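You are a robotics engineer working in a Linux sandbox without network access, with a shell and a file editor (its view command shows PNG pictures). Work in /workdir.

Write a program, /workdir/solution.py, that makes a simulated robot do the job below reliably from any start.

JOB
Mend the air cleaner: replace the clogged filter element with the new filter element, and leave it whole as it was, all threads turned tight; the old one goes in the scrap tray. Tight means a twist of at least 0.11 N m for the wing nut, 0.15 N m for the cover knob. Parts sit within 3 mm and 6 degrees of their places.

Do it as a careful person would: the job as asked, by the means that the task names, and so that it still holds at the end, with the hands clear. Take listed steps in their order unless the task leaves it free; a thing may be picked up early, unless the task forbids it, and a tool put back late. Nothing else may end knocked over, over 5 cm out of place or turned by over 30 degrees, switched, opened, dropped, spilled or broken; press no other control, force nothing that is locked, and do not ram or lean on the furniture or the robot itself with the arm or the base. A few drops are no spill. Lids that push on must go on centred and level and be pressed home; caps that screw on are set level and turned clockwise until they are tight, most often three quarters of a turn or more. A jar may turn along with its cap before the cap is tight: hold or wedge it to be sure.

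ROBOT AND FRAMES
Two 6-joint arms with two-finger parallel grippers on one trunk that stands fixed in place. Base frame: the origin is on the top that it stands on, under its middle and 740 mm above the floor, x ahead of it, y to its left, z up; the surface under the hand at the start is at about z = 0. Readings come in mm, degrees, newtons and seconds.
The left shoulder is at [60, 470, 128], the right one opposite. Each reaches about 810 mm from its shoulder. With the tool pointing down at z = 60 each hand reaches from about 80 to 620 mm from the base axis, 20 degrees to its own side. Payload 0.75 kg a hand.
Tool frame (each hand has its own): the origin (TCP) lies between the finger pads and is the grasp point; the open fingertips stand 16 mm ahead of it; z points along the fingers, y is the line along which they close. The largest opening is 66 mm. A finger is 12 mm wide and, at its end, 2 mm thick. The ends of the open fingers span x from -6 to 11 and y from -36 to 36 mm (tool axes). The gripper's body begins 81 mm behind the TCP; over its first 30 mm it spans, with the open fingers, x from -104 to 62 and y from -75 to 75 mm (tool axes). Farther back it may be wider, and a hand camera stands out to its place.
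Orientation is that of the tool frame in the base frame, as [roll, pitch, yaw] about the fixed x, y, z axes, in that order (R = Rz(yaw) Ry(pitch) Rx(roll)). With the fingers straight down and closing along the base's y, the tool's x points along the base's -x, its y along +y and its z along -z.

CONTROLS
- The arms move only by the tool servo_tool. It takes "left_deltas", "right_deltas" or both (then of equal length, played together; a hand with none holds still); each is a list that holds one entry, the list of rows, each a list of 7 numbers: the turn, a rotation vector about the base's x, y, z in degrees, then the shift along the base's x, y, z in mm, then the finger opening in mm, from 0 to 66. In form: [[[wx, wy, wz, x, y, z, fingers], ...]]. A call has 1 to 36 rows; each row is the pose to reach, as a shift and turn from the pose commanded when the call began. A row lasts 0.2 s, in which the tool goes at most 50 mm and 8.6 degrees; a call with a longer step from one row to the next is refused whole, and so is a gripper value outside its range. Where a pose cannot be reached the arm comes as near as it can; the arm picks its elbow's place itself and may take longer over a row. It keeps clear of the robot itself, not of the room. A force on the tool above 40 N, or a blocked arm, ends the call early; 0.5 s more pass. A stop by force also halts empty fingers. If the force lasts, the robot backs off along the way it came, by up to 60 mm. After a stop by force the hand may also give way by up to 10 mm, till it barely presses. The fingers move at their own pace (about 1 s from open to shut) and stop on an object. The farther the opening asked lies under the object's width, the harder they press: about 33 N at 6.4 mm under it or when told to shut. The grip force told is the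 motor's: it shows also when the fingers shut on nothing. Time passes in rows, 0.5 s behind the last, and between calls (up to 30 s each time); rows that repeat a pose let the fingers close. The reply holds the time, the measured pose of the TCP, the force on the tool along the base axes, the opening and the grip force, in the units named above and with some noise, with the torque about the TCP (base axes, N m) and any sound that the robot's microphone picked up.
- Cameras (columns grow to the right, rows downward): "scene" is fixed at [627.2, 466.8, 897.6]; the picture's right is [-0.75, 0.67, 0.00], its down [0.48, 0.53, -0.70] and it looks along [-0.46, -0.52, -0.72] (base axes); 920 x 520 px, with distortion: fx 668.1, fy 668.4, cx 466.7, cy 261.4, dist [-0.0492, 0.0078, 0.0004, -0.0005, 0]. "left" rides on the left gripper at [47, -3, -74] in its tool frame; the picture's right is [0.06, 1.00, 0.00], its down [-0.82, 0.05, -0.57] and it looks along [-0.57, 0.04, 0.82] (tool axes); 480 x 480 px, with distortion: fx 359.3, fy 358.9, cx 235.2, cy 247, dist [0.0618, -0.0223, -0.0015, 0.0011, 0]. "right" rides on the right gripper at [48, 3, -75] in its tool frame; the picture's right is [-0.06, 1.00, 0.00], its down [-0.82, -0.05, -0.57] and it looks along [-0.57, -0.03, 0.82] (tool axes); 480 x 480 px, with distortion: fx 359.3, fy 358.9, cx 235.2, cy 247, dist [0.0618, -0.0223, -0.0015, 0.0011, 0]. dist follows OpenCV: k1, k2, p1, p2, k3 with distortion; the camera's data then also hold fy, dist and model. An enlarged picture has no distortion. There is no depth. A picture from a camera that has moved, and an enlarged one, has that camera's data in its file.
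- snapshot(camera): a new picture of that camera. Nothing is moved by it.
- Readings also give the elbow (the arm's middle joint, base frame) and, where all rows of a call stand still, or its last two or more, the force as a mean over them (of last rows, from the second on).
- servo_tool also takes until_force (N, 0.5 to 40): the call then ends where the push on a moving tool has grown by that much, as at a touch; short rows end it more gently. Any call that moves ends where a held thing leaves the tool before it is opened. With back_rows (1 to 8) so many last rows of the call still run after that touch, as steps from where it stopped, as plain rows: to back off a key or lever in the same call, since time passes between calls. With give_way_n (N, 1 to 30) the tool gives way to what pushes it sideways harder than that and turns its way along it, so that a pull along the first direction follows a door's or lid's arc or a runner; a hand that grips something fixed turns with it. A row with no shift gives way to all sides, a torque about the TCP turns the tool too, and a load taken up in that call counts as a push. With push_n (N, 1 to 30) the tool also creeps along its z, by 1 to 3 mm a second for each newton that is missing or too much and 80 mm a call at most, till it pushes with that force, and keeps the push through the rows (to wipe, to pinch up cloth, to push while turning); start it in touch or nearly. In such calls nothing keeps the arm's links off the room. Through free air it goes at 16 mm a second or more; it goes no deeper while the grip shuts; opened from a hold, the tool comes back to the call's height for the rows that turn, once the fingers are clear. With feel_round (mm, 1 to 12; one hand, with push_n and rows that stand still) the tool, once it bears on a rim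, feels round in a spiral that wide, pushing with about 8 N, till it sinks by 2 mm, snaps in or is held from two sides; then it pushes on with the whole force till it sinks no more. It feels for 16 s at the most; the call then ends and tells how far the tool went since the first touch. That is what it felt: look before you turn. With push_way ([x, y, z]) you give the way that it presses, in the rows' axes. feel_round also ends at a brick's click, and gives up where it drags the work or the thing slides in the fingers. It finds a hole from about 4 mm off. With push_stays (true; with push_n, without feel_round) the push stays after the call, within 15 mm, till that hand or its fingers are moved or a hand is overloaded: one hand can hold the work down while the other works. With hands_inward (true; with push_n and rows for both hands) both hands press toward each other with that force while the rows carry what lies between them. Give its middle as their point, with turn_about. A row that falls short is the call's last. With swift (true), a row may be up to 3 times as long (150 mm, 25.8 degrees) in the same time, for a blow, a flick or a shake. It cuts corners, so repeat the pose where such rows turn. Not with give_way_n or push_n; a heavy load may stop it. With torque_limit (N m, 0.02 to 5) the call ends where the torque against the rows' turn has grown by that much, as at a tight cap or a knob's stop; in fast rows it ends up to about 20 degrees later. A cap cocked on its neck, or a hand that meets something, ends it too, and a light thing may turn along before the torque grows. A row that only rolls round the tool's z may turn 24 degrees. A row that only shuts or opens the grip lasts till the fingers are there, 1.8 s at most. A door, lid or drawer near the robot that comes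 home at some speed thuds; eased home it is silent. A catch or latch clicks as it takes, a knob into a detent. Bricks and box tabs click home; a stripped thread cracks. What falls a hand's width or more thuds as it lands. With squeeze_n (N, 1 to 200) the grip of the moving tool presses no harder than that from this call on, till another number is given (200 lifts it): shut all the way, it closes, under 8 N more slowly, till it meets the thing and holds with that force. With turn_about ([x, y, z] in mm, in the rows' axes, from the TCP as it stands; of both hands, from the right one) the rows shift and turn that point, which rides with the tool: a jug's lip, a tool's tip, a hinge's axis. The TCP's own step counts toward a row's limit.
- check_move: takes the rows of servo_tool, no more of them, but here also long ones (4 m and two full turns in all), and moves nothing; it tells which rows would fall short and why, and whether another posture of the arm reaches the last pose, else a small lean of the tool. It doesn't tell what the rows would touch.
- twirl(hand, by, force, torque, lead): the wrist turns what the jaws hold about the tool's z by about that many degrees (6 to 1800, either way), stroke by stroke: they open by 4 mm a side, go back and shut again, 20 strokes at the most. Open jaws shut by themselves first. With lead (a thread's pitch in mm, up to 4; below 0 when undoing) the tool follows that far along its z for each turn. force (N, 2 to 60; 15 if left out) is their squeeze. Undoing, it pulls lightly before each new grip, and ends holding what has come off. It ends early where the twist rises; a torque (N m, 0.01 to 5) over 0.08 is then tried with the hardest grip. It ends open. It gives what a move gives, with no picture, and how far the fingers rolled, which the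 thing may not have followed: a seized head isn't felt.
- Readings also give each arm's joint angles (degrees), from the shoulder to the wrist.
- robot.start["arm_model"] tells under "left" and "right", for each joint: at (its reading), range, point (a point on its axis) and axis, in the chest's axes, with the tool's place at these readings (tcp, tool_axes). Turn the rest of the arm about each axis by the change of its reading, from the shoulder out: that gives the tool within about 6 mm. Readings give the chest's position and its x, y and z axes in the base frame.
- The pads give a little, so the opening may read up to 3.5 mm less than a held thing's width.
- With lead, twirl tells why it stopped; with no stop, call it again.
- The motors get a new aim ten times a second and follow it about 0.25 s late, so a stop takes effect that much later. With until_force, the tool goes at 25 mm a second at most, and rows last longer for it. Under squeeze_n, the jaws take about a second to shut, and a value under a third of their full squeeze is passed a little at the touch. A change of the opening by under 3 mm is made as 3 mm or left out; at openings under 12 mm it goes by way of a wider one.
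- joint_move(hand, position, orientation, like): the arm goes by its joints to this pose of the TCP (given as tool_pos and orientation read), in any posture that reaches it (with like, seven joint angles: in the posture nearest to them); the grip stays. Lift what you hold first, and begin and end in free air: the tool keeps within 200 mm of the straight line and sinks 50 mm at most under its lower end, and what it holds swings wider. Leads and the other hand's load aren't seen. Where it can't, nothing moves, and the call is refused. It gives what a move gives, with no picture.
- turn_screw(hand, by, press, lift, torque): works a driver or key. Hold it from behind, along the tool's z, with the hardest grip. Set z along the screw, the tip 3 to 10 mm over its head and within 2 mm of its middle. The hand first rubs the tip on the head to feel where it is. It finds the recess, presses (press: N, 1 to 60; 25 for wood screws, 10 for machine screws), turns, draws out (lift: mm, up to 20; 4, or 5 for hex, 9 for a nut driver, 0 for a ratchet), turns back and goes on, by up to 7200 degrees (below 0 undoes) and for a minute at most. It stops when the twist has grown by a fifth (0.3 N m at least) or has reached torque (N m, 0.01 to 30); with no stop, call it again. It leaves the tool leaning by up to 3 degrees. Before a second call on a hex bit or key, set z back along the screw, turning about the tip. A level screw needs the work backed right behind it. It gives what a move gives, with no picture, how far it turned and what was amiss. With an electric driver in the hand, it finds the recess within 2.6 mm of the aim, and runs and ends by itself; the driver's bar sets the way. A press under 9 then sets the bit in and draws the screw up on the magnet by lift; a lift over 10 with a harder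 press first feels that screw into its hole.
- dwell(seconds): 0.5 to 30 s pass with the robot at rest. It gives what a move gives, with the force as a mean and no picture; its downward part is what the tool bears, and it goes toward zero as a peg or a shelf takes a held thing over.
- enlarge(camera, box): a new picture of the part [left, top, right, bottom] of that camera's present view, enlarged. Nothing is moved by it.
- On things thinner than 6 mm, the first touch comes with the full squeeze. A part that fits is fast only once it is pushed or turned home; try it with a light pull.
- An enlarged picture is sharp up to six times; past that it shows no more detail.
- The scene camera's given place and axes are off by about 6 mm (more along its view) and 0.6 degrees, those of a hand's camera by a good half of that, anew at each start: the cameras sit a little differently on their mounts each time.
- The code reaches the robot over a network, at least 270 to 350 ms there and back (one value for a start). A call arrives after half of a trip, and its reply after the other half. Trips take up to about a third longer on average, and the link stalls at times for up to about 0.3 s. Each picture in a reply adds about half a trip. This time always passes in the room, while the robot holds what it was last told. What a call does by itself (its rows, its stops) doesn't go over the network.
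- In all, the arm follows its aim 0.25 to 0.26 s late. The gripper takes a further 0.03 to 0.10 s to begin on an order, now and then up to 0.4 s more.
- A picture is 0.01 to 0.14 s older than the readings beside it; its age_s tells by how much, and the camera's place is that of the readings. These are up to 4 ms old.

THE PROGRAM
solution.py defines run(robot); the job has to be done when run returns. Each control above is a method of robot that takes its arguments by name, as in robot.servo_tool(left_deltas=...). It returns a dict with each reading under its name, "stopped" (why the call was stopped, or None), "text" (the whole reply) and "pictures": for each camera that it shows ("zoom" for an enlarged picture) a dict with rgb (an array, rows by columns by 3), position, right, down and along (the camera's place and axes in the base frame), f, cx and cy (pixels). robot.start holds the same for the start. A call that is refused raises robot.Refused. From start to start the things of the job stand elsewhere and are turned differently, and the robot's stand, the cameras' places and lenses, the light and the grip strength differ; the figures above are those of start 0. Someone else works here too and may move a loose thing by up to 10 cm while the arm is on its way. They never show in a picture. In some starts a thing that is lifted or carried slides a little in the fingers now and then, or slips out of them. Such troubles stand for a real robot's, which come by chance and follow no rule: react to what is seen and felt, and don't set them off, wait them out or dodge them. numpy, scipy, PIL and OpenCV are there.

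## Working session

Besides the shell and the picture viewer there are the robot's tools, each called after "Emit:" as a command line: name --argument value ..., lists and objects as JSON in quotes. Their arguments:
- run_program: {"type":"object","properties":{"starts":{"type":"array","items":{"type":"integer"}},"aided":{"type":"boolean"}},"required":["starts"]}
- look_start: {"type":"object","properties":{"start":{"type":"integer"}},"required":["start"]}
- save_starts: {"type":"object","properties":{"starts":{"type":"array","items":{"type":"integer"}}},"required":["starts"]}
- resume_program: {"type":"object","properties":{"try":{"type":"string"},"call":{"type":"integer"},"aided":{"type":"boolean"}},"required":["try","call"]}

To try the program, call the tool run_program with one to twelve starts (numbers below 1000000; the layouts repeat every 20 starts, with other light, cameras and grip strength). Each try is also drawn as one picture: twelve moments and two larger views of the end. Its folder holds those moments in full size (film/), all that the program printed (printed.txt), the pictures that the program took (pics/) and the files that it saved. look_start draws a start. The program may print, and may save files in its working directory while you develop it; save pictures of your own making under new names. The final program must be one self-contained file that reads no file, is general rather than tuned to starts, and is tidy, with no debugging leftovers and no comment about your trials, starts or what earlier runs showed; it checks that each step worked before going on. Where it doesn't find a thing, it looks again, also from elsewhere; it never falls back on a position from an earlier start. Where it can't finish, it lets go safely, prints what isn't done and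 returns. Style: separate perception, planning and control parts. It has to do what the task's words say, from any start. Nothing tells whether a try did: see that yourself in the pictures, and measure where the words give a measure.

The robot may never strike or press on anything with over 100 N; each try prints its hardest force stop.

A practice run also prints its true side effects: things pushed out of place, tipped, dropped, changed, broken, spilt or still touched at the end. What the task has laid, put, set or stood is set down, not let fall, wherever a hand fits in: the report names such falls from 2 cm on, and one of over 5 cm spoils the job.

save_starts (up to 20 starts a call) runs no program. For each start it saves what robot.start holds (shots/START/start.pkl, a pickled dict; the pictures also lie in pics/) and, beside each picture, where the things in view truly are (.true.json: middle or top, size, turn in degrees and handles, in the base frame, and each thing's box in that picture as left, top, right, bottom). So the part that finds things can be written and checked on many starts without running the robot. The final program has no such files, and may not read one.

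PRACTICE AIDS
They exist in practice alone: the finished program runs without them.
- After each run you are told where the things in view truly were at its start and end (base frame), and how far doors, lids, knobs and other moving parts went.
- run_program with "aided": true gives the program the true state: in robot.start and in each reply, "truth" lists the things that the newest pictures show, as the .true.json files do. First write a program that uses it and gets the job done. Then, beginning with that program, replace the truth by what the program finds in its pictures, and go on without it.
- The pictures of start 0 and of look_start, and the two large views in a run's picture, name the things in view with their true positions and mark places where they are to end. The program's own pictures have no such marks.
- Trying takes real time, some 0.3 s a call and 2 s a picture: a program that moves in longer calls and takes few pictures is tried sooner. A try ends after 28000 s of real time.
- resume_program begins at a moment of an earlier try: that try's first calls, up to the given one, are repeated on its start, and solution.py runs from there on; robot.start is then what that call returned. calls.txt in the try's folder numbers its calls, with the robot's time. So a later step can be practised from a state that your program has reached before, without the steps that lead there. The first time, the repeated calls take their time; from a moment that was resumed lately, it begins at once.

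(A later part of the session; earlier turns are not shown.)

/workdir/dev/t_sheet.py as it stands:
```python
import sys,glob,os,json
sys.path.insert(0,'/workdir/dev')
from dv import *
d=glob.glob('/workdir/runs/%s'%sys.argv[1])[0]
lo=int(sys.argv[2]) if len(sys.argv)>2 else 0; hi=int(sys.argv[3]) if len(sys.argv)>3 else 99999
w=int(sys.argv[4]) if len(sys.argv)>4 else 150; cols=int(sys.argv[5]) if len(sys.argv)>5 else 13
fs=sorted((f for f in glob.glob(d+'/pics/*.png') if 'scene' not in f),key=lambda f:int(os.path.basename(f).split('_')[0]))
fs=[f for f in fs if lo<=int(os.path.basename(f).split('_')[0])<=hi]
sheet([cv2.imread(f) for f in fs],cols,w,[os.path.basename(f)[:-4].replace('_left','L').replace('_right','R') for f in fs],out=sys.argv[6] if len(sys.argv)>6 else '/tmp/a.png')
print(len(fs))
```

View /workdir/runs/059_start414/film.png

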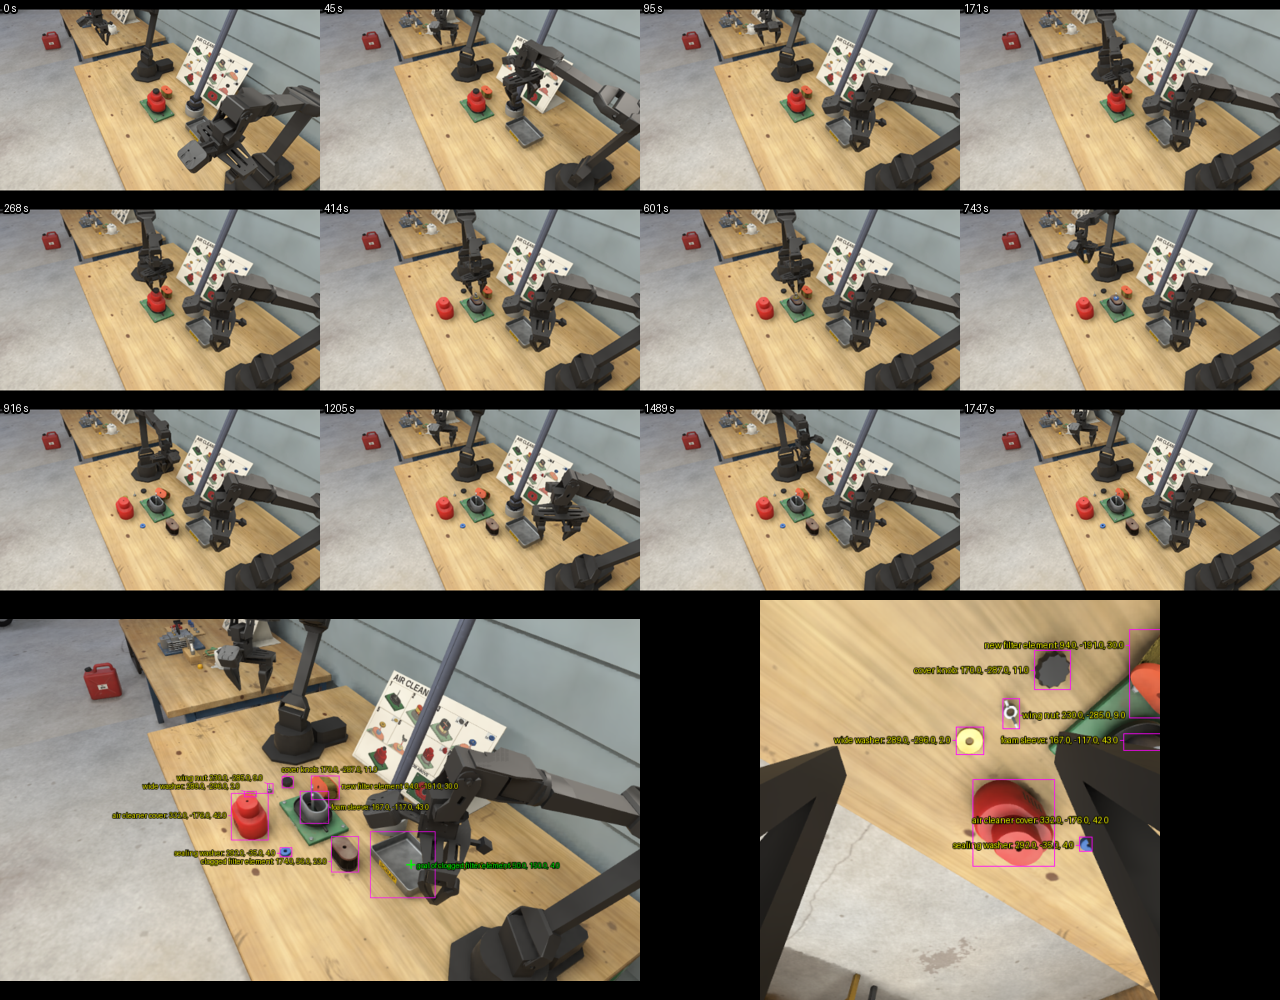

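```bash
cd /workdir; sed -n 60,175p src/b_shapes.py; grep -n "^def \|^class " src/c_vision.py; sed -n '/^def convincing/,$p' src/c_vision.py
```

```text
    corners = np.array([[x, y, FINGERTIPS] for x in (5.7, -4.2) for y in (-0.1, 1.6)]
                       + [[x, y, -54] for x in (21.1, -25.5) for y in (4.9, 28.2)])
    return mirrored(Piece("black", corners + [0, opening / 2, 0]), 1)


def finger_roots(opening):
    corners = np.array([[x, y, z] for x in (24, -30) for y in (22, 60) for z in (-44, -60)])
    return mirrored(Piece(None, corners + [0, opening / 2, 0]), 1)


def element(colour):
    return [block(None, 83, 45, 0, 41), block(colour, 83, 45, 41, 46, 0.9)]


def toppled_element():
    """The old element on its flat side."""
    shape = [block("sooty", 83, 45, 0, 5, 0.9), block("sooty", 80, 42, 5, 41), block("sooty", 83, 45, 41, 46, 0.9)]
    return placed(shape, pose([0, 23, 22.5], turn([90, 0, 0])))


def star_knob():
    levels = ((15.8, 4.4), (17.4, 7), (17.4, 18.4), (14.3, 22))
    return [block("dark grey", 18, 18, 0, 6)] + [
        Piece("dark grey", np.array([radius * along(phase + angle) + [0, 0, z]
                                     for radius, z in levels for angle in range(0, 360, 60)])) for phase in (0, 30)]


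def wing_nut():
    """Its upright faces mirror what lies around, so only those that look up have a colour."""
    crest = [(4.5, 7.8), (13, 17.3), (17.7, 17.3)]
    sides, top = (np.array([[x, y, z] for x, z in profile for y in (-1.4, 1.4)])
                  for profile in (crest + [(19, 12), (7, 1)], crest))
    return ([block(None, 15.8, 15.8, 0, 7.8)] + mirrored(Piece(None, sides), 0)
            + [face("grey", 15.8, 15.8, 7.8), face("not grey", 8.8, 8.8, 7.8)] + mirrored(Piece("grey", top), 0))


PLATE = [block("green", 190, 120, 0, 10, 0.5, oblong)] + [
    block("grey", 8.7, 8.7, 10, 16.5, 0.8, centre=(i * 83.1, j * 48.1)) for i in (1, -1) for j in (1, -1)
] + [block(None, 127, 84, 10, 30)]
STUD_TIP = 117.0
SLEEVE_TOP = 60.0
TRAY_FLOOR = 4.0


class Thing:
    """period is the turn after which it looks the same (0 if it is round); colour is what it is sought by."""

    def __init__(self, name, shape, period, colour=None):
        self.name, self.shape, self.period = name, shape, period
        self.height = corners_of(shape)[:, 2].max()
        self.colour = colour or next((piece.colour for piece in shape if piece.colour), None)


class Part(Thing):
    """A loose part of the cleaner.

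    seat: the height of its underside on the cleaner; bore: how far above that its hole meets the stud;
    hold: the height of the hand above its underside; width, opening, squeeze: how it is gripped.
    """

    def __init__(self, name, shape, period, seat, bore, hold, width, opening, squeeze=200):
        super().__init__(name, shape, period)
        self.seat, self.bore, self.hold = seat, bore, hold
        self.width, self.opening, self.squeeze = width, opening, squeeze
        self.bulky = width > 40  # the fingers line up with its sides, and it blocks the hand's view


KNOB = Part("cover knob", star_knob(), 30, seat=110, bore=0, hold=21, width=33, opening=50)
COVER = Part("cover", [block("red", 118.2, 76, 3, 49), block("red", 67.6, 52.6, 45, 84, 3.3)], 180,
             seat=26, bore=80, hold=78, width=51.5, opening=66)
NUT = Part("wing nut", wing_nut(), 180, seat=84, bore=0, hold=18.4, width=15, opening=50)
WASHER = Part("wide washer", [block("yellow", 34, 34, 0, 4, 0.5)], 0,
              seat=80, bore=0, hold=15, width=34, opening=52)
SEAL = Part("sealing washer", [block("blue", 27.5, 27.5, 0, 8, 0.9)], 0,
            seat=72, bore=0, hold=18.2, width=27, opening=44, squeeze=10)
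OLD_ELEMENT = Part("clogged filter element", element("brown"), 180,
                   seat=26, bore=42, hold=53.5, width=44.6, opening=54)
NEW_ELEMENT = Part("new filter element", element("orange"), 180,
                   seat=26, bore=42, hold=53.5, width=44.6, opening=54)
TOPPLED_ELEMENT = Part(OLD_ELEMENT.name, toppled_element(), 180,
                       seat=26, bore=0, hold=47, width=45.6, opening=66)
PARTS = (KNOB, COVER, NUT, WASHER, SEAL, OLD_ELEMENT, NEW_ELEMENT, TOPPLED_ELEMENT)
SCRAP = (OLD_ELEMENT, TOPPLED_ELEMENT)  # the old element may go into the tray on its side if it has fallen over
TIGHT = {NUT: 0.11, KNOB: 0.15}  # N m
PITCH, THREAD_LENGTH = 1.05, 6.8

SLEEVE = Thing("foam sleeve", [block(None, 96, 58, 0, 34), face("pale", 96, 58, 34), face("not pale", 85, 47, 34)], 180)
CLEANER = Thing("air cleaner", PLATE + placed(COVER.shape, pose([0, 0, COVER.seat]))
                + placed(KNOB.shape, pose([0, 0, KNOB.seat])), 180, "red")
OPEN_CLEANER = Thing("open air cleaner", plain(PLATE) + [
    block(None, 96, 58, 26, 72), block(None, 34, 34, 72, 84), block(None, 8, 8, 84, STUD_TIP)], 180)
TRAY = Thing("scrap tray", [block(None, 160, 120, 0, 30, 0, oblong), Piece("grey", oblong(158, 118, 30))], 180)
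POST = Thing("post", [block(None, 90, 90, 0, 500)], 0)
RESERVED = Thing("room for the old element", plain(OLD_ELEMENT.shape), 180)


def stud(above):
    return [block(None, 6, 6, above, STUD_TIP)] if above < STUD_TIP else []
10:def ramp(value, zero, one):
14:def likeness(rgb, colour):
48:class View:
132:def visible_edges(view, pieces):
162:def edge_offsets(view, pieces, edges, reach):
185:def outline_offsets(view, scene, values, reach):
203:def fit_outlines(views, scene, spread, reaches):
225:def fit_pose(views, shape, guess, spread, widest):
239:def window(image, low, high):
248:def best_match(view, pieces, reach):
286:def locate(view, shape, guess, radius, period=0, spread=RESTING):
309:def patches(view, thing, level):
324:def sightings(view, thing, near, spread, level=0):
334:def find(view, thing, near=None, spread=RESTING):
343:def find_fallen(views, part, near):
362:def lies_flat(where):
366:def convincing(sighting):
370:def fit_mount(view, told, opening):
def convincing(sighting):
    return sighting.support > (0.55 if sighting.contrast > 0.5 else 0.75)


def fit_mount(view, told, opening):
    """The camera's true pose on the hand, from where the fingers show."""
    step, _ = fit_outlines([view], lambda step: placed(fingers(opening), view.camera @ inverse(nudged(told, step))),
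                           [3, 3, 3, 0.3, 0.3, 0.3], (25, 25, 12, 6, 3, 2))
    return nudged(told, step)
```

```bash
cd /workdir; cat src/d_plan.py; python dev/t_sheet.py 059_start414 690 790 240 6
```

```text
# ======================================================================
# Planning: free room on the bench
# ======================================================================

CELL = 5
CORNER = np.array([-300, -750])


def hand_boxes(opening):
    """The room that a hand needs: least x, greatest x, half width (hand's axes) and height of the underside."""
    return [(-10, 10, opening / 2 + 8, -17), (-17, 15, opening / 2 + 18, 5), (-28, 24, opening / 2 + 34, 30),
            (20, 85, 32, 55), (-108, 60, 78, 76)]


def spiral(count):
    """The sideways offset of each further try at a hole."""
    return 0.8 * np.sqrt(count) * along(137.5 * count)


def bench_opening(part):
    return min(66.0, part.width + 24)


class Bench:
    """The poses of the things on the bench, and a map of where bare wood has been seen."""

    def __init__(self):
        self.cells = np.moveaxis(np.mgrid[:200, :300], 0, -1) * CELL + CORNER
        self.bare = np.zeros(self.cells.shape[:2], bool)
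        self.covered, self.blocked = np.zeros_like(self.bare), np.zeros_like(self.bare)
        self.places = {}

    def _cells_under(self, view, mask):
        """The cells that the marked pixels of a view show, without specks."""
        points = np.c_[self.cells.reshape(-1, 2), np.zeros(self.bare.size)]
        pixels = view.pixels(points).astype(np.float32).reshape(self.cells.shape)
        marked = cv2.remap(mask.astype(np.float32), pixels, None, cv2.INTER_LINEAR) > 0.5
        steep = np.linalg.norm(self.cells - view.camera[:2, 3], axis=2) < 1.8 * view.camera[2, 3]
        return cv2.morphologyEx((marked & steep).astype(np.uint8), cv2.MORPH_OPEN, np.ones((3, 3))) > 0

    def _footprint(self, points):
        mask = np.zeros(self.bare.shape, np.uint8)
        cv2.fillConvexPoly(mask, cv2.convexHull(np.round((points[:, :2] - CORNER)[:, ::-1] / CELL).astype(np.int32)), 1)
        return mask

    def _pieces(self, without=()):
        return [piece for thing, where in self.places.items() if thing not in without
                for piece in placed(thing.shape, where)]

    def add_view(self, view):
        self.bare |= self._cells_under(view, view.likeness("wood")) & ~self.blocked

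    def block(self, cells):
        self.blocked |= cells
        self.bare &= ~cells

    def surprises(self, view, position):
        """The cells around a position that were bare but now show something that is not on the map."""
        unknown = (view.likeness("wood") < 0.5) & ~view.hidden & (view.paint(self._pieces([RESERVED]), 10) < 0)
        return self._cells_under(view, unknown) & self.bare & (np.linalg.norm(self.cells - position[:2], axis=2) < 120)

    def put(self, thing, where):
        """Note where a thing has been seen, if it has. The bench counts as bare under it and right around it."""
        if where is not None:
            self.places[thing] = where
            self.covered |= cv2.dilate(self._footprint(carried(where, corners_of(thing.shape))), np.ones((9, 9))) > 0

    def obstacles(self, *without):
        """Points (x, y, height) of the things. Where no bare wood has been seen, a steep bank is taken to rise."""
        bare = cv2.morphologyEx((self.bare | self.covered).astype(np.uint8), cv2.MORPH_CLOSE, np.ones((7, 7)))
        heights = np.where(bare, 0.0, 90 + 2 * CELL * cv2.distanceTransform(1 - bare, cv2.DIST_L2, 3))
        for piece in self._pieces(without):
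            heights = np.maximum(heights, self._footprint(piece.points) * piece.points[:, 2].max())
        return np.c_[self.cells[heights > 0], heights[heights > 0]]


def clearance(obstacles, hand, boxes):
    """The least sideways distance from the boxes of a hand to the points that lie higher than their undersides."""
    x, y, z = carried(inverse(hand), obstacles[np.abs(obstacles[:, :2] - hand[:2, 3]).max(axis=1) < 180]).T
    return min(np.min(np.maximum.reduce([low - x, x - high, np.abs(y) - half])[-z > underside], initial=60.0)
               for low, high, half, underside in boxes)


def footing(part, where):
    """What a grip has to follow of a part's pose: not the yaw of a round part, nor a tilt that shows poorly."""
    if part.bulky and tilt_of(where) > 4:
        return where
    return upright(where[:3, 3], yaw_of(where) if part.period >= 180 else 0)


def plan_grip(obstacles, arm, part, where, wanted, leans):
    """The hand's pose for a part: as clear as can be, near the wanted heading, and leaning only where it has to."""
    near = obstacles[(np.abs(obstacles[:, :2] - where[:2, 3]).max(axis=1) < 200) & (obstacles[:, 2] > where[2, 3] + 3)]
    layers = np.vstack([np.minimum(near[near[:, 2] > z], [np.inf, np.inf, z + 15]) for z in range(0, 220, 15)])
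    choices = []
    for spin, lean in product((0, 180) if part.period >= 180 else wanted + np.arange(-180, 180, 15), leans):
        tips = footing(part, where) @ downward([0, 0, part.hold - FINGERTIPS + abs(lean) / 15], spin)
        hand = tips @ pose(axes=turn([0, lean, 0])) @ pose([0, 0, -FINGERTIPS])
        free = min(15.0, clearance(layers, hand, hand_boxes(bench_opening(part))))
        merit = free + 4 * min(0, free - 2) - abs(wrapped(heading_of(hand) - wanted)) / 30 - 14 * (lean != 0)
        choices.append((merit, hand))
    hands = [hand for _, hand in sorted(choices, key=lambda choice: -choice[0]) if abs(arm.twist(hand)) < 160]
    return next((hand for hand in hands if can_come_to(arm, part, hand)), hands[0])


def backed_off(hand, part, distance):
    """The pose from which the hand comes to a grip: along the sides of a bulky part, else from straight above."""
    return hand @ pose([0, 0, -distance]) if part.bulky else nudged(hand, [0, 0, distance])


def can_come_to(arm, part, hand):
    return arm.at_ease(hand) and arm.at_ease(backed_off(hand, part, 60))


def plan_release(arm, where, heading):
    """The hand's pose for setting the held part down. A small part rights itself, so the hand stays upright for it."""
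    hand = arm.pose_for(where, heading)
    return hand if arm.part.bulky else downward(hand[:3, 3], heading_of(hand))


def can_take(arm, part, position, margin=0):
    top = position + [0, 0, part.hold + 66]
    return arm.reach_left(top) > margin and norm((top - arm.shoulder)[:2]) > 130 + 10 * margin


def plan_place(obstacles, arms, part, heading, near):
    """A roomy place for a part, close to a point, where each of the arms can take it."""
    length, width, _ = np.ptp(corners_of(part.shape), axis=0)
    room = 60 if part.height > 60 else 35
    outline = [(-length / 2, length / 2, width / 2, -np.inf)]
    positions = np.array([[x, y, 0.0] for x in range(40, 500, 10) for y in range(-400, 401, 10)])
    best, best_score = None, -np.inf
    for position in positions[np.argsort(np.linalg.norm(positions - near, axis=1))]:
        distance = norm(position - near)
        if -distance < best_score:
            break
        if not all(can_take(arm, part, position, 8) for arm in arms):
            continue
        hands = [downward(position + [0, 0, part.hold], arm.facing(position, heading)) for arm in arms]
        free = min(clearance(obstacles, hand, hand_boxes(bench_opening(part))) for hand in hands)
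        apart = clearance(obstacles, hands[0], outline)
        score = 20 * min(0, free - 15) + 8 * min(0, apart - room) - distance
        if free > 0 and apart > 8 and score > best_score:
            best, best_score = upright(position, heading), score
    if best is None:
        raise Trouble(f"there is no room for the {part.name}")
    return best
24
```

View /tmp/a.png

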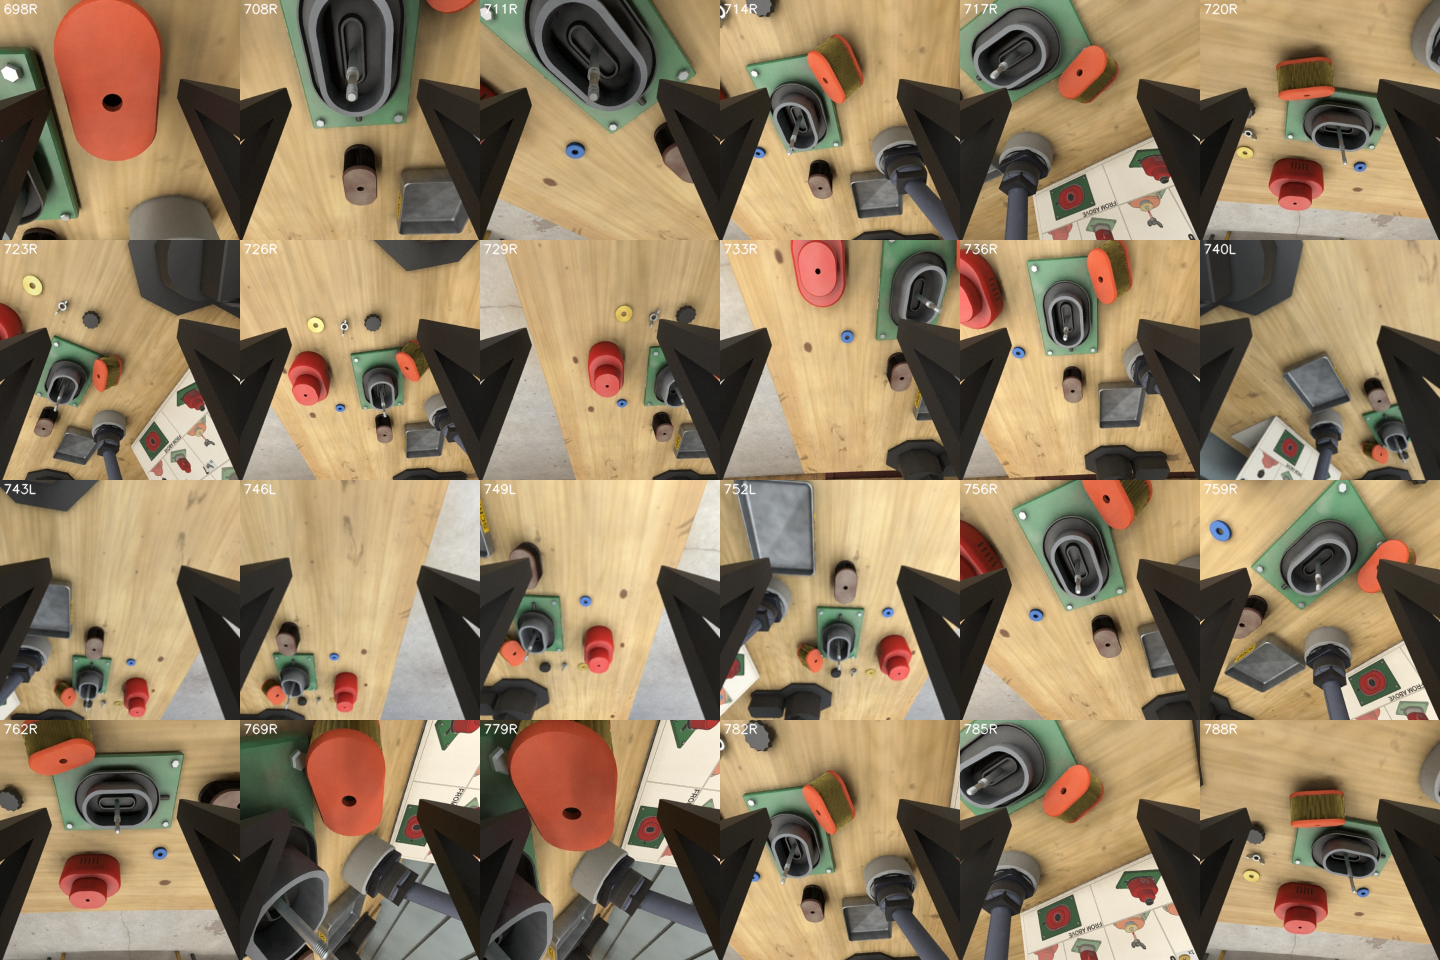

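```bash
cd /workdir; sed -n 655,682p runs/059_start414/dev.txt | cut -c1-200; echo ...; sed -n 716,738p runs/059_start414/dev.txt | cut -c1-200; echo ...; sed -n 778,796p runs/059_start414/dev.txt | cut -c1-200;  sed -n 286,366p src/c_vision.py
```

```text
697 t1001 r travel<fly<view_from [ 156.7 -187.8 219.2] h73 tl0.1 lag [ 0. -1.1 -0.1] F [-1 -6 -3] Tz -0.02 w 65.3  
700 t1006 r travel<fly<view_from [ 226.7 -164.4 219.6] h143 tl0.1 lag [ 0. -1.1 0.3] F [-4 -7 -4] Tz -0.02 w 65.3  
703 t1013 r travel<fly<view_from [ 110.5 -127.2 219.6] h3 tl0.1 lag [-0.3 -0.7 -0.2] F [ 0 -6 -3] Tz 0.0 w 65.3  
SEE new filter element sightings<find_fallen c0.77 s0.63 v0.58 [ 108.2 -193.6 8.3] moved [-2.7 -9.7 8.3 0.8 -0.4 17. ] ERR [ 8.7 0.6 -0.7] yaw -0.0 tilt 0.8/50
SEE new filter element sightings<find_fallen c0.76 s0.61 v0.57 [ 108.8 -195.6 14.5] moved [-4.3 -8.7 -3.5 0. -0.5 16.8] ERR [ 9.1 -1.1 5.5] yaw -0.2 tilt 0.5/50
SEE new filter element sightings<find_fallen c0.67 s0.65 v0.44 [ 113.3 -210. 64.3] moved [ -6.3 -13.9 -7.7 -0. -1. 15.3] ERR [ 13.5 -15.5 55.2] yaw -1.7 tilt 1.0/50
SEE new filter element sightings<find_fallen c0.67 s0.65 v0.44 [ 113.7 -210.7 65.1] moved [ -8.1 -11.6 -24.9 -0.5 -1.2 15.3] ERR [ 13.7 -16. 56.1] yaw -1.8 tilt 1.3/50
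SEE new filter element sightings<find_fallen c0.97 s0.96 v0.75 [ 110.3 -191.7 4.9] moved [-7.9 1.9 4.9 -0.2 4.7 19.6] ERR [12.7 3.2 -4.2] yaw 2.6 tilt 4.7/50
SEE new filter element sightings<find_fallen c0.97 s0.93 v0.75 [ 112. -191.9 6.3] moved [-16.6 1.7 -11.7 -0.8 3.7 20.2] ERR [13.9 3.2 -2.7] yaw 3.2 tilt 3.7/50
SEE new filter element sightings<find_fallen c0.95 s0.82 v0.76 [ 117.2 -192.1 11.5] moved [-31.7 1.3 -42.5 -2.6 0.9 20.8] ERR [18. 3.5 2.4] yaw 3.9 tilt 2.7/50
SEE new filter element find_fallen<seek c0.77 s0.62 v0.57 [ 108.6 -194.8 12. ] moved [-67.7 -70.5 2. 0.4 -0.4 16.9] ERR [ 9. -0.5 3. ] yaw -0.1 tilt 0.5/50
SEE new filter element find_fallen<seek c0.97 s0.96 v0.76 [ 110.8 -191.6 5.4] moved [-65.5 -67.2 -4.6 -0.2 4.5 19.5] ERR [13.1 3.3 -3.6] yaw 2.5 tilt 4.5/50
SEE new filter element find_fallen<seek c0.50 s0.46 v0.87 [ 99.8 -187.5 20.9] moved [-76.5 -63.2 10.9 -1.6 0. 15.9] ERR [ 0.3 7.6 11.9] yaw -1.1 tilt 1.6/50
706 t1027 r travel<fly<approach [ 154.1 -201.9 96.8] h90 tl52.3 lag [-0. -0.1 -0.1] F [1 2 3] Tz 0.15 w 65.3  
707 t1028 r hover<approach<pick [ 154.1 -201.2 89.5] h90 tl52.2 lag [ 0.1 -0.1 0.1] F [1 0 3] Tz 0.16 w 65.3  
708 t1030 r hover<approach<pick [ 154. -201. 83.5] h90 tl52.3 lag [ 0.3 -0.1 -0. ] F [0 0 4] Tz 0.19 w 65.3  
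709 t1031 r hover<approach<pick [ 153.5 -201.5 75.3] h90 tl52.4 lag [ 0.3 -0.3 0.1] F [1 1 4] Tz 0.15 w 65.3  
SEE new filter element see_on_bench<pick c0.93 s0.83 v1.00 [ 86.3 -198.7 15.5] moved [ 4.3 1.1 -0.9 0.4 0.2 0.1] ERR [ 3.5 0.6 -1.4] yaw -0.2 tilt 49.0/50
712 t1034 r go_straight<pick<move_to_room [ 141.5 -196.7 61.3] h90 tl52.7 lag [-0. 0.3 -0.6] F [ 5 -1 8] Tz 0.12 w 64.7  
713 t1035 r shift<pick<move_to_room [ 142.3 -196. 59.6] h88 tl52.8 lag [ 0.9 0.9 -1.6] F [ 12 -12 30] Tz -0.23 w 61.1  
714 t1036 r trim<shift<pick [ 126.8 -194.9 65.2] h90 tl55.6 lag [ 0.1 -0. 0.3] F [1 0 3] Tz -0.01 w 65.3  
715 t1037 r trim<shift<pick [ 127.5 -193.9 63.9] h89 tl55.4 lag [-0.4 -0.1 -0. ] F [4 3 0] Tz 0.2 w 65.3  
716 t1038 r trim<shift<pick [ 127.6 -193.7 63.8] h89 tl55.3 lag [-0.5 -0.2 0. ] F [ 1 1 -1] Tz 0.12 w 65.3  
717 t1039 r trim<shift<pick [ 127.6 -193.7 63.9] h89 tl55.4 lag [-0.6 -0.3 -0. ] F [ 0 -1 0] Tz 0.1 w 65.3  
718 t1040 r trim<shift<pick [ 127.6 -193.6 63.9] h89 tl55.3 lag [-0.6 -0.3 0.1] F [-2 -1 -1] Tz -0.03 w 65.3  
719 t1041 r trim<shift<pick [ 127.6 -193.6 63.9] h89 tl55.3 lag [-0.6 -0.3 0.1] F [ 0 1 -2] Tz -0.07 w 65.3  
SEE new filter element see_on_bench<pick c0.93 s0.88 v0.87 [ 86.1 -197.9 15. ] moved [-0.2 0.8 -0.6 0.2 0.2 -0.1] ERR [ 3.4 1.3 -2. ] yaw -0.3 tilt 49.1/50
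!!! TROUBLE pick<move_to_room<recover<do_next_step the fingers are not around the new filter element
...
762 t1115 l travel<fly<withdraw [223.7 378.2 300.1] h-45 tl0.3 lag [-0.9 0.8 -0.3] F [ 5 -4 4] Tz 0.01 w 66.0  
763 t1118 r travel<fly<view_from [ 155.4 -187.6 219.3] h72 tl0.1 lag [ 0.1 -1.2 -0.1] F [-2 -6 -3] Tz 0.0 w 65.3  
766 t1123 r travel<fly<view_from [ 226.6 -164.5 219.1] h142 tl0.1 lag [-0.1 -1.1 0.3] F [-4 -6 -4] Tz 0.01 w 65.3  
769 t1130 r travel<fly<view_from [ 111.3 -127.4 219.2] h3 tl0.0 lag [-0.3 -0.9 0. ] F [ 0 -5 -1] Tz 0.03 w 65.3  
SEE new filter element sightings<find_fallen c0.87 s0.61 v0.85 [ 102.9 -164.4 -82.1] moved [ -9.3 19.8 -82.1 1.3 -1.7 14.1] ERR [ 2.9 29.5 -91.1] yaw -0.9 tilt 2.2/53
SEE new filter element sightings<find_fallen c0.64 s0.71 v0.44 [ 112.7 -209.8 63.6] moved [ -7.3 -13.6 -8.4 -0.1 -0.8 13.9] ERR [ 12.9 -15.3 54.6] yaw -1.1 tilt 0.8/53
SEE new filter element sightings<find_fallen c0.64 s0.71 v0.43 [ 113. -210.7 64.6] moved [ -9. -11.4 -25.4 -0.6 -1. 13.9] ERR [ 13.1 -16. 55.6] yaw -1.1 tilt 1.1/53
SEE new filter element sightings<find_fallen c0.97 s0.99 v0.77 [ 111.8 -191.2 3.2] moved [-7.8 1.9 3.2 0.4 4.1 17. ] ERR [14. 3.4 -5.8] yaw 1.9 tilt 4.1/53
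SEE new filter element sightings<find_fallen c0.97 s0.99 v0.77 [ 113. -191.4 4.2] moved [-16.7 1.7 -13.8 -0.2 3.3 17.4] ERR [14.8 3.4 -4.8] yaw 2.4 tilt 3.3/53
SEE new filter element find_fallen<seek c0.73 s0.59 v0.58 [ 108.7 -194.8 12.5] moved [-67.7 -70.4 2.5 0.3 -0.4 15.1] ERR [ 9.1 -0.4 3.5] yaw 0.1 tilt 0.5/53
SEE new filter element find_fallen<seek c0.97 s0.99 v0.77 [ 112.2 -191. 3.6] moved [-64.1 -66.6 -6.4 0.5 3.9 16.8] ERR [14.3 3.6 -5.4] yaw 1.7 tilt 3.9/53
SEE new filter element find_fallen<seek c0.45 s0.46 v0.87 [ 99.9 -187.6 21.9] moved [-76.4 -63.3 11.9 -1.7 -0.1 14. ] ERR [ 0.4 7.6 12.9] yaw -1.0 tilt 1.7/53
772 t1143 r travel<fly<approach [ 155.9 -202.8 94.5] h87 tl54.4 lag [ 0.3 -0.4 0.1] F [0 2 2] Tz 0.0 w 65.3  
773 t1144 r hover<approach<pick [ 155.1 -203.4 85.3] h87 tl54.7 lag [ 0.2 -0.4 0.1] F [1 0 4] Tz 0.18 w 65.3  
774 t1145 r hover<approach<pick [ 156.6 -202.5 79.4] h88 tl54.7 lag [ 0.1 -0.8 -0.1] F [-3 -4 2] Tz 0.15 w 65.3  
775 t1146 r hover<approach<pick [ 155.8 -202.3 73.4] h87 tl54.8 lag [ 0.3 -0.3 -0. ] F [0 1 4] Tz 0.16 w 65.3  
SEE new filter element see_on_bench<pick c0.95 s0.83 v1.00 [ 86.5 -198.2 15.9] moved [ 4.8 1.3 -1. 0.5 0.2 0.1] ERR [ 4.5 0.9 -1.8] yaw 0.0 tilt 51.6/53
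778 t1149 r go_straight<pick<move_to_room [ 145.7 -199.2 60.8] h87 tl54.8 lag [ 0.4 0.1 -0.7] F [ 4 -4 14] Tz 0.02 w 64.0  
779 t1150 r shift<pick<move_to_room [ 146.2 -198.7 59.1] h85 tl54.9 lag [ 1.3 0.6 -1.7] F [ 14 -12 34] Tz -0.3 w 60.4  
780 t1151 r trim<shift<pick [ 132. -195.7 64.2] h87 tl58.2 lag [-0.2 0.1 0.1] F [0 1 3] Tz -0.03 w 65.3  
781 t1152 r trim<shift<pick [ 131.7 -195.8 64.4] h87 tl58.4 lag [-0.4 -0.1 -0.1] F [1 1 0] Tz -0.03 w 65.3  
SEE new filter element see_on_bench<pick c0.95 s0.89 v0.95 [ 86.5 -197.6 15.6] moved [-0.1 0.5 -0.3 0.2 0.2 -0.1] ERR [ 4.5 1.3 -2.1] yaw -0.1 tilt 51.7/53
!!! TROUBLE pick<move_to_room<recover<do_next_step the fingers are not around the new filter element
...
SEE new filter element sightings<find_fallen c0.64 s0.67 v0.44 [ 113.4 -209.6 64. ] moved [ -7.6 -13.8 -8. -0.1 -0.4 13.8] ERR [ 13.8 -15.1 55. ] yaw -1.2 tilt 0.4/53
SEE new filter element sightings<find_fallen c0.64 s0.67 v0.43 [ 114. -210.1 64.7] moved [ -9.1 -11.2 -25.3 -0.5 -1. 13.9] ERR [ 14.1 -15.4 55.7] yaw -1.1 tilt 1.2/53
SEE new filter element sightings<find_fallen c0.98 s1.00 v0.76 [ 111.6 -191. 3.4] moved [-8. 2.7 3.4 0.4 4.3 16.8] ERR [13.9 3.5 -5.7] yaw 1.8 tilt 4.3/53
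SEE new filter element sightings<find_fallen c0.97 s0.99 v0.76 [ 113.2 -191.2 4.7] moved [-16.6 2.4 -13.3 -0.2 3.3 17.3] ERR [15. 3.6 -4.3] yaw 2.3 tilt 3.3/53
SEE new filter element sightings<find_fallen c0.96 s0.86 v0.76 [ 117.4 -191.4 8.6] moved [-32.6 2.1 -45.4 -1.5 0.8 18.2] ERR [18.2 3.8 -0.4] yaw 3.2 tilt 1.7/53
SEE new filter element find_fallen<seek c0.74 s0.60 v0.57 [ 109.3 -194.5 12.1] moved [-67. -70.2 2.1 0.3 -0.4 15.1] ERR [ 9.7 -0.2 3.1] yaw 0.1 tilt 0.5/53
SEE new filter element find_fallen<seek c0.97 s1.00 v0.76 [ 112. -190.8 3.8] moved [-64.3 -66.4 -6.2 0.7 4.1 16.5] ERR [14.2 3.7 -5.2] yaw 1.4 tilt 4.2/53
SEE new filter element find_fallen<seek c0.45 s0.46 v0.87 [ 99.8 -187.3 21.7] moved [-76.5 -62.9 11.7 -1.6 -0. 14.1] ERR [ 0.3 7.9 12.7] yaw -0.9 tilt 1.6/53
834 t1254 r travel<fly<approach [ 156.3 -202.8 93.4] h87 tl54.6 lag [ 0.1 -0.3 0.2] F [1 0 3] Tz -0.01 w 65.3  
835 t1255 r hover<approach<pick [ 156.4 -202.5 86.3] h87 tl54.8 lag [ 0. -0.1 -0. ] F [1 0 4] Tz 0.16 w 65.3  
836 t1256 r hover<approach<pick [ 156.6 -202.2 79.8] h87 tl54.9 lag [ 0. 0. -0.2] F [2 0 4] Tz 0.18 w 65.3  
837 t1257 r hover<approach<pick [ 156.8 -201.9 72.4] h87 tl54.9 lag [-0.1 0. -0.1] F [ 1 -1 4] Tz 0.14 w 65.3  
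SEE new filter element see_on_bench<pick c0.95 s0.82 v1.00 [ 86.3 -198.2 16. ] moved [ 4.6 1.1 -1. 0.5 0.2 0.1] ERR [ 4.4 0.8 -1.7] yaw -0.1 tilt 51.7/53
840 t1260 r go_straight<pick<move_to_room [ 147. -198.5 61.1] h87 tl55.0 lag [ 0.4 0.2 -0.6] F [ 6 -5 14] Tz 0.0 w 63.4  
841 t1262 r shift<pick<move_to_room [ 147.3 -197.8 59.6] h85 tl54.9 lag [ 1.4 0.6 -1.5] F [ 16 -13 34] Tz -0.32 w 60.7  
842 t1263 r trim<shift<pick [ 130.1 -195.6 64.2] h87 tl58.4 lag [-0.3 0. 0.2] F [0 0 4] Tz -0.02 w 65.3  
SEE new filter element see_on_bench<pick c0.77 s0.30 v0.89 [ 87.1 -187.7 9.2] moved [ 0.7 10.5 -6.9 -5.9 -1.5 -4.7] ERR [ 4.1 12.4 -6.6] yaw 9.2 tilt 51.7/66
!!! TROUBLE see_on_bench<pick<move_to_room<recover the new filter element is not where it was
845 t1269 r travel<fly<view_from [ 81.6 -264.5 219.6] h86 tl0.5 lag [-0.3 -1.2 0.5] F [-1 0 -5] Tz 0.06 w 65.3  
def locate(view, shape, guess, radius, period=0, spread=RESTING):
    """Sighting of a shape within radius of the guess, and at any turn within the period.

    It is first shifted on its level till the colours agree. Then its outline is fitted.
    """
    step = min(period / 6, 4 if shape is NUT.shape else 12)  # the nut's wings are thin
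    where, middle = guess, middle_of(shape)
    coarse = np.arange(-period / 2, period / 2, step) if period else [0]
    for yaws, within in ((coarse, radius), (step * np.array([-0.6, -0.3, 0, 0.3, 0.6]) if period else [0], radius / 4)):
        centre = carried(where, middle)
        reach = int(min(within * view.scale(centre), 150)) + 2
        trials = [where @ upright([0, 0, 0], yaw) for yaw in yaws]
        match, where = max(((best_match(view, placed(shape, trial), reach), trial) for trial in trials),
                           key=lambda pair: pair[0].merit)
        if match.contrast < 0.3:
            return Sighting(guess, match.contrast, 0.0, 0.0)
        where = nudged(where, view.on_plane(view.pixels(centre)[0] + match.shift, centre, where[:3, 2]) - centre)
    widest = np.clip(np.ptp(view.pixels(corners_of(placed(shape, where))), axis=0).max() / 16, 3, 20)
    where, support = fit_pose([view], shape, where, spread, widest)
    pieces = placed(shape, where)
    return Sighting(where, best_match(view, pieces, 1).contrast, support, view.share(pieces))


def patches(view, thing, level):
    """Places on a level where a patch of a thing's colour and of about its size shows."""
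    coloured = [piece for piece in thing.shape if piece.colour == thing.colour]
    middle = middle_of(coloured)
    mask = cv2.morphologyEx((view.likeness(thing.colour) > 0.5).astype(np.uint8), cv2.MORPH_CLOSE, np.ones((3, 3)))
    _, _, boxes, centres = cv2.connectedComponentsWithStats(mask)
    found = []
    for area, centre in zip(boxes[1:, cv2.CC_STAT_AREA], centres[1:]):
        place = view.on_plane(centre, middle + [0, 0, level]) - middle
        if area >= 20 and norm(place) < 650:
            if 0.25 < area / max(1, np.sum(view.paint(placed(coloured, pose(place))) >= 0)) < 2.5:
                found.append(place)
    return found


def sightings(view, thing, near, spread, level=0):
    """Sightings of whatever might be a thing on a level, anywhere in the view; the nearest first."""
    places = patches(view, thing, level)
    if near is not None:
        places.sort(key=lambda place: norm(place - near[:3, 3]))
    radius, yaw = np.ptp(corners_of(thing.shape)[:, 1]) / 2, 0 if near is None else yaw_of(near)
    for place in places[:8]:
        yield locate(view, thing.shape, upright(place, yaw), radius, thing.period, spread)


def find(view, thing, near=None, spread=RESTING):
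    """The pose of a thing that stands on the bench anywhere in the view, or None."""
    for where, contrast, support, share in sightings(view, thing, near, spread):
        if contrast > 0.65 and support > max(0.7, 1.5 - contrast) and share > (0.6 if thing is TRAY else 0.75):
            if thing in SCRAP or view.wood_around(placed(thing.shape, where)) > 0.25:  # else it is a picture of it
                return where
    return None


def find_fallen(views, part, near):
    """The pose of a part that may lean, lie on top of something or hang on the stud, if several views agree on it."""
    guesses = [sighting.pose for view, level in product(views, range(0, 120, 18))
               for sighting in sightings(view, part, near, LOOSELY, level) if sighting.contrast > 0.55]
    guesses += [locate(view, part.shape, nudged(near, [0, 0, 10]), 110, part.period, LOOSELY).pose for view in views]
    guesses += [near @ pose([0, 0, 85], turn(45 * along(way))) @ pose([0, 0, -part.height / 2])
                for way in range(0, 360, 45)]
    rocking = 10 if part.bulky else 0.3  # the lean of a small part shows too poorly
    best, most = None, 0.5
    for guess in guesses:
        where = guess if part.bulky else upright(guess[:3, 3], yaw_of(guess))
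        for widest in (20, 20, 8):
            where, support = fit_pose(views, part.shape, where, (10, 10, 10, rocking, rocking, 10), widest)
        if support > most and where[2, 2] > 0.5:
            if sum(view.share(placed(part.shape, where)) > 0.5 for view in views) > 1:
                best, most = where, support
    return best


def lies_flat(where):
    return where[2, 3] < 8 and tilt_of(where) < 4


def convincing(sighting):
```

```bash
cd /workdir; cat dev/m_drop.py; echo; cat dev/replay.py; echo; sed -n 1,200p src/a_head.py | sed -n '14,$p'; sed -n 1,59p src/b_shapes.py; sed -n 1,47p src/c_vision.py
```

```text
def run(robot):
    robot=Spy(robot); rng=np.random.default_rng(seed(robot))
    try:
        j=Job(robot); j.survey(); j.bench.places[RESERVED]=j.room_for(j.arm,OLD_ELEMENT); arm=j.arm
        first=int(rng.integers(0,5)); say('first',first)
        for k,part in enumerate((KNOB,COVER,NUT,WASHER,SEAL,OLD_ELEMENT)):
            if k<first: j.attempt(j.remove,part); continue
            for rep in range(3):
                if part in TIGHT: j.unscrew(part)
                else: j.grasp_on_stud(part)
                j.lift_off(arm); where=j.room_for(arm,part); DROP[:]=[int(rng.integers(1,4))]
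                try: j.fly(arm,nudged(arm.pose_for(where,j.heading),[0,0,40]))
                except Trouble: pass
                arm.release(66); robot.dwell(seconds=3); t=None
                for swing in (0,70,-70):
                    v=j.view_of(arm,pose(j.axis if t is None else c),swing); u=truth(robot,'cleaner cover' if part is COVER else part.name)
                    if u in robot.truth: t=u; c=carried(frame(),t['centre'])*[1,1,0]
                if t is None:
                    for v in j.lookouts(arm):
                        u=truth(robot,'cleaner cover' if part is COVER else part.name)
                        if u in robot.truth: t=u; c=carried(frame(),t['centre'])*[1,1,0]; break
                if t is None: say('FELL',part.name,'unseen'); return
                o=carried(inverse(j.cleaner),c); say('FELL',part.name,np.round(o[:2]),'z',t['foot_top_z'],'tilt',t.get('tilt'),'call',robot.n)
                if norm(o[:2])>3 or t.get('tilt',0)>8: break
                j.raised[part]=t['foot_top_z'][0]-part.seat
            else:
                j.attempt(j.remove,part); continue
            if t['foot_top_z'][0]>20 or part is COVER and norm(o[:2])<60: return
            j.bench.put(Thing('fallen',[block(None,*[np.ptp(corners_of(part.shape),axis=0).max()]*2,0,t['foot_top_z'][1])],0),pose(c))
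    except (Trouble,robot.Refused) as t: say('FAILED',t)
    finally: save()

import re,pickle,glob,numpy as np
def replay(run,patch=None,src=None):
    d=glob.glob('/workdir/runs/%s*'%run)[0]; n=len(pickle.load(open(d+'/replies.pkl','rb')))-1
    G={}; exec(open(src or d+'/solution.py').read().replace("open('dev.txt','w')","open('/tmp/dev.txt','w')"),G); G['RESUME']=(run,n); G['save']=lambda:None
    if patch: patch(G)
    class R: start={}; Refused=type('Refused',(Exception,),{})
    G['run'](R()); return G


class Trouble(Exception):
    """A step could not be done."""


# ======================================================================
# Geometry
# ======================================================================

def turn(vector):
    """Rotation matrix of a rotation vector."""
    return cv2.Rodrigues(np.radians(np.asarray(vector, float)))[0]


def turn_vector(matrix):
    return Rotation.from_matrix(matrix).as_rotvec(degrees=True)


def axes_of(directions):
    """Rotation matrix with these three rounded directions as its columns."""
    return Rotation.from_matrix(np.array(directions, float).T).as_matrix()


def pose(position=(0, 0, 0), axes=None):
    result = np.eye(4)
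    result[:3, 3] = position
    if axes is not None:
        result[:3, :3] = axes
    return result


def upright(position, yaw=0.0):
    """Pose of a thing that stands level, with its long side along the yaw."""
    return pose(position, turn([0, 0, yaw]))


def downward(position, heading):
    """Hand pose with the fingers straight down and the camera looking along the heading."""
    return pose(position, turn([0, 0, heading]) @ np.diag([-1.0, 1.0, -1.0]))


def inverse(a):
    return pose(-a[:3, 3] @ a[:3, :3], a[:3, :3].T)


def carried(a, points):
    return np.asarray(points, float) @ a[:3, :3].T + a[:3, 3]


def nudged(a, step):
    """The pose shifted by step[:3] and turned about its own origin by step[3:]."""
    step = np.asarray(step, float)
    axes = turn(step[3:]) @ a[:3, :3] if len(step) > 3 else a[:3, :3]
    return pose(a[:3, 3] + step[:3], axes)


def gap(a, b):
    """The step that takes pose a to pose b."""
    return np.r_[b[:3, 3] - a[:3, 3], turn_vector(b[:3, :3] @ a[:3, :3].T)]


def yaw_of(a):
    return np.degrees(np.arctan2(a[1, 0], a[0, 0]))


def heading_of(hand):
    return np.degrees(np.arctan2(-hand[1, 0], -hand[0, 0]))


def tilt_of(a):
    return np.degrees(np.arccos(min(1.0, abs(a[2, 2]))))


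def wrapped(angle, period=360.0):
    return (angle + period / 2) % period - period / 2


def along(heading):
    return np.array([np.cos(np.radians(heading)), np.sin(np.radians(heading)), 0.0])


def norm(vector):
    return float(np.linalg.norm(vector))


# ======================================================================
# Shapes of the things: convex pieces, listed from the bottom up, with the
# origin under the middle and x along the long side. A piece without a
# colour only hides what lies behind it.
# ======================================================================

Piece = namedtuple("Piece", "colour points")


def oval(length, width, z, centre=(0, 0)):
    """Level outline with half-round ends; a circle if length and width are equal."""
    angles = np.radians(np.r_[np.linspace(-90, 90, 17), np.linspace(90, 270, 17)])
    ends = np.repeat([1, -1], 17) * (length - width) / 2
    return np.c_[centre[0] + ends + width / 2 * np.cos(angles),
                 centre[1] + width / 2 * np.sin(angles), np.full(34, float(z))]


def oblong(length, width, z):
    return np.array([[i * length / 2, j * width / 2, z] for i, j in ((1, 1), (-1, 1), (-1, -1), (1, -1))], float)


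def block(colour, length, width, low, high, bevel=0.0, outline=oval, **where):
    """A prism whose top and bottom edges are bevelled."""
    levels = ((low, bevel), (low + bevel, 0), (high - bevel, 0), (high, bevel))
    return Piece(colour, np.vstack([outline(length - 2 * cut, width - 2 * cut, z, **where) for z, cut in levels]))


def face(colour, length, width, z):
    return Piece(colour, oval(length, width, z))


def placed(shape, where):
    return [Piece(piece.colour, carried(where, piece.points)) for piece in shape]


def plain(shape):
    return [Piece(None, piece.points) for piece in shape]


def corners_of(shape):
    return np.vstack([piece.points for piece in shape])


def middle_of(shape):
    """The point on the shape's axis at the height of what shows of it."""
    return np.array([0, 0, corners_of([piece for piece in shape if piece.colour])[:, 2].mean()])


def mirrored(piece, axis):
    return [piece, Piece(piece.colour, piece.points * (1 - 2 * np.eye(3)[axis]))]


FINGERTIPS = 16.2  # how far they stand ahead of the grasp point


def fingers(opening):
    """Both fingers in the hand's axes."""


# ======================================================================
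# Perception: pictures, colours and outline fits
# ======================================================================

WOOD = np.array([200.0, 170.0, 122.0])


def ramp(value, zero, one):
    return np.clip((value - zero) / (one - zero), 0, 1)


def likeness(rgb, colour):
    """How much white-balanced pixels look like one of the named colours, from 0 to 1."""
    if colour.startswith("not "):
        return 1 - likeness(rgb, colour[4:])
    red, green, blue = np.moveaxis(np.maximum(rgb, 0) + 4.0, -1, 0)
    warm, cool = np.log(red / green), np.log(blue / green)
    if colour == "wood":
        return ramp(warm, -0.07, -0.01) * ramp(warm, 0.45, 0.35) * ramp(cool, -0.14, -0.22) * ramp(green, 40, 60)
    if colour == "pale":
        return ramp(blue, 60, 130) * ramp(cool, -0.24, -0.12)
    if colour == "green":
        return ramp(warm, 0.0, -0.14) * ramp(cool, 0.15, 0.0)
    if colour == "red":
        return ramp(warm, 0.42, 0.62) * ramp(cool + 0.1 * warm, -0.34, -0.2)
    if colour == "orange":
        return ramp(warm, 0.38, 0.55) * ramp(cool, -0.12, -0.26) * ramp(red, 70, 110)
    if colour == "brown":
        return ramp(np.abs(warm - 0.31), 0.25, 0.19) * ramp(cool + 0.3 * warm, -0.21, -0.14) * ramp(red, 210, 180)
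    if colour == "yellow":
        return ramp(cool + 1.3 * np.maximum(warm, 0), -0.22, -0.32) * ramp(np.abs(warm - 0.2), 0.32, 0.25)
    if colour == "blue":
        return ramp(cool, 0.2, 0.4)
    if colour == "grey":
        return ramp(cool, -0.24, -0.12) * ramp(cool, 0.35, 0.25) * ramp(np.abs(warm), 0.2, 0.1)
    if colour == "dark grey":
        dark = np.maximum(ramp(red, 90, 70), ramp(red, 160, 120) * ramp(cool, -0.26, -0.14))
        return dark * ramp(warm, 0.55, 0.35) * ramp(warm, -0.25, -0.12)
    if colour == "sooty":
        return np.maximum(likeness(rgb, "brown"), ramp(red, 90, 60))
    if colour == "black":
        return ramp(red, 125, 85) * ramp(warm, 0.6, 0.4) * ramp(warm, -0.25, -0.12)
    raise ValueError(colour)
```

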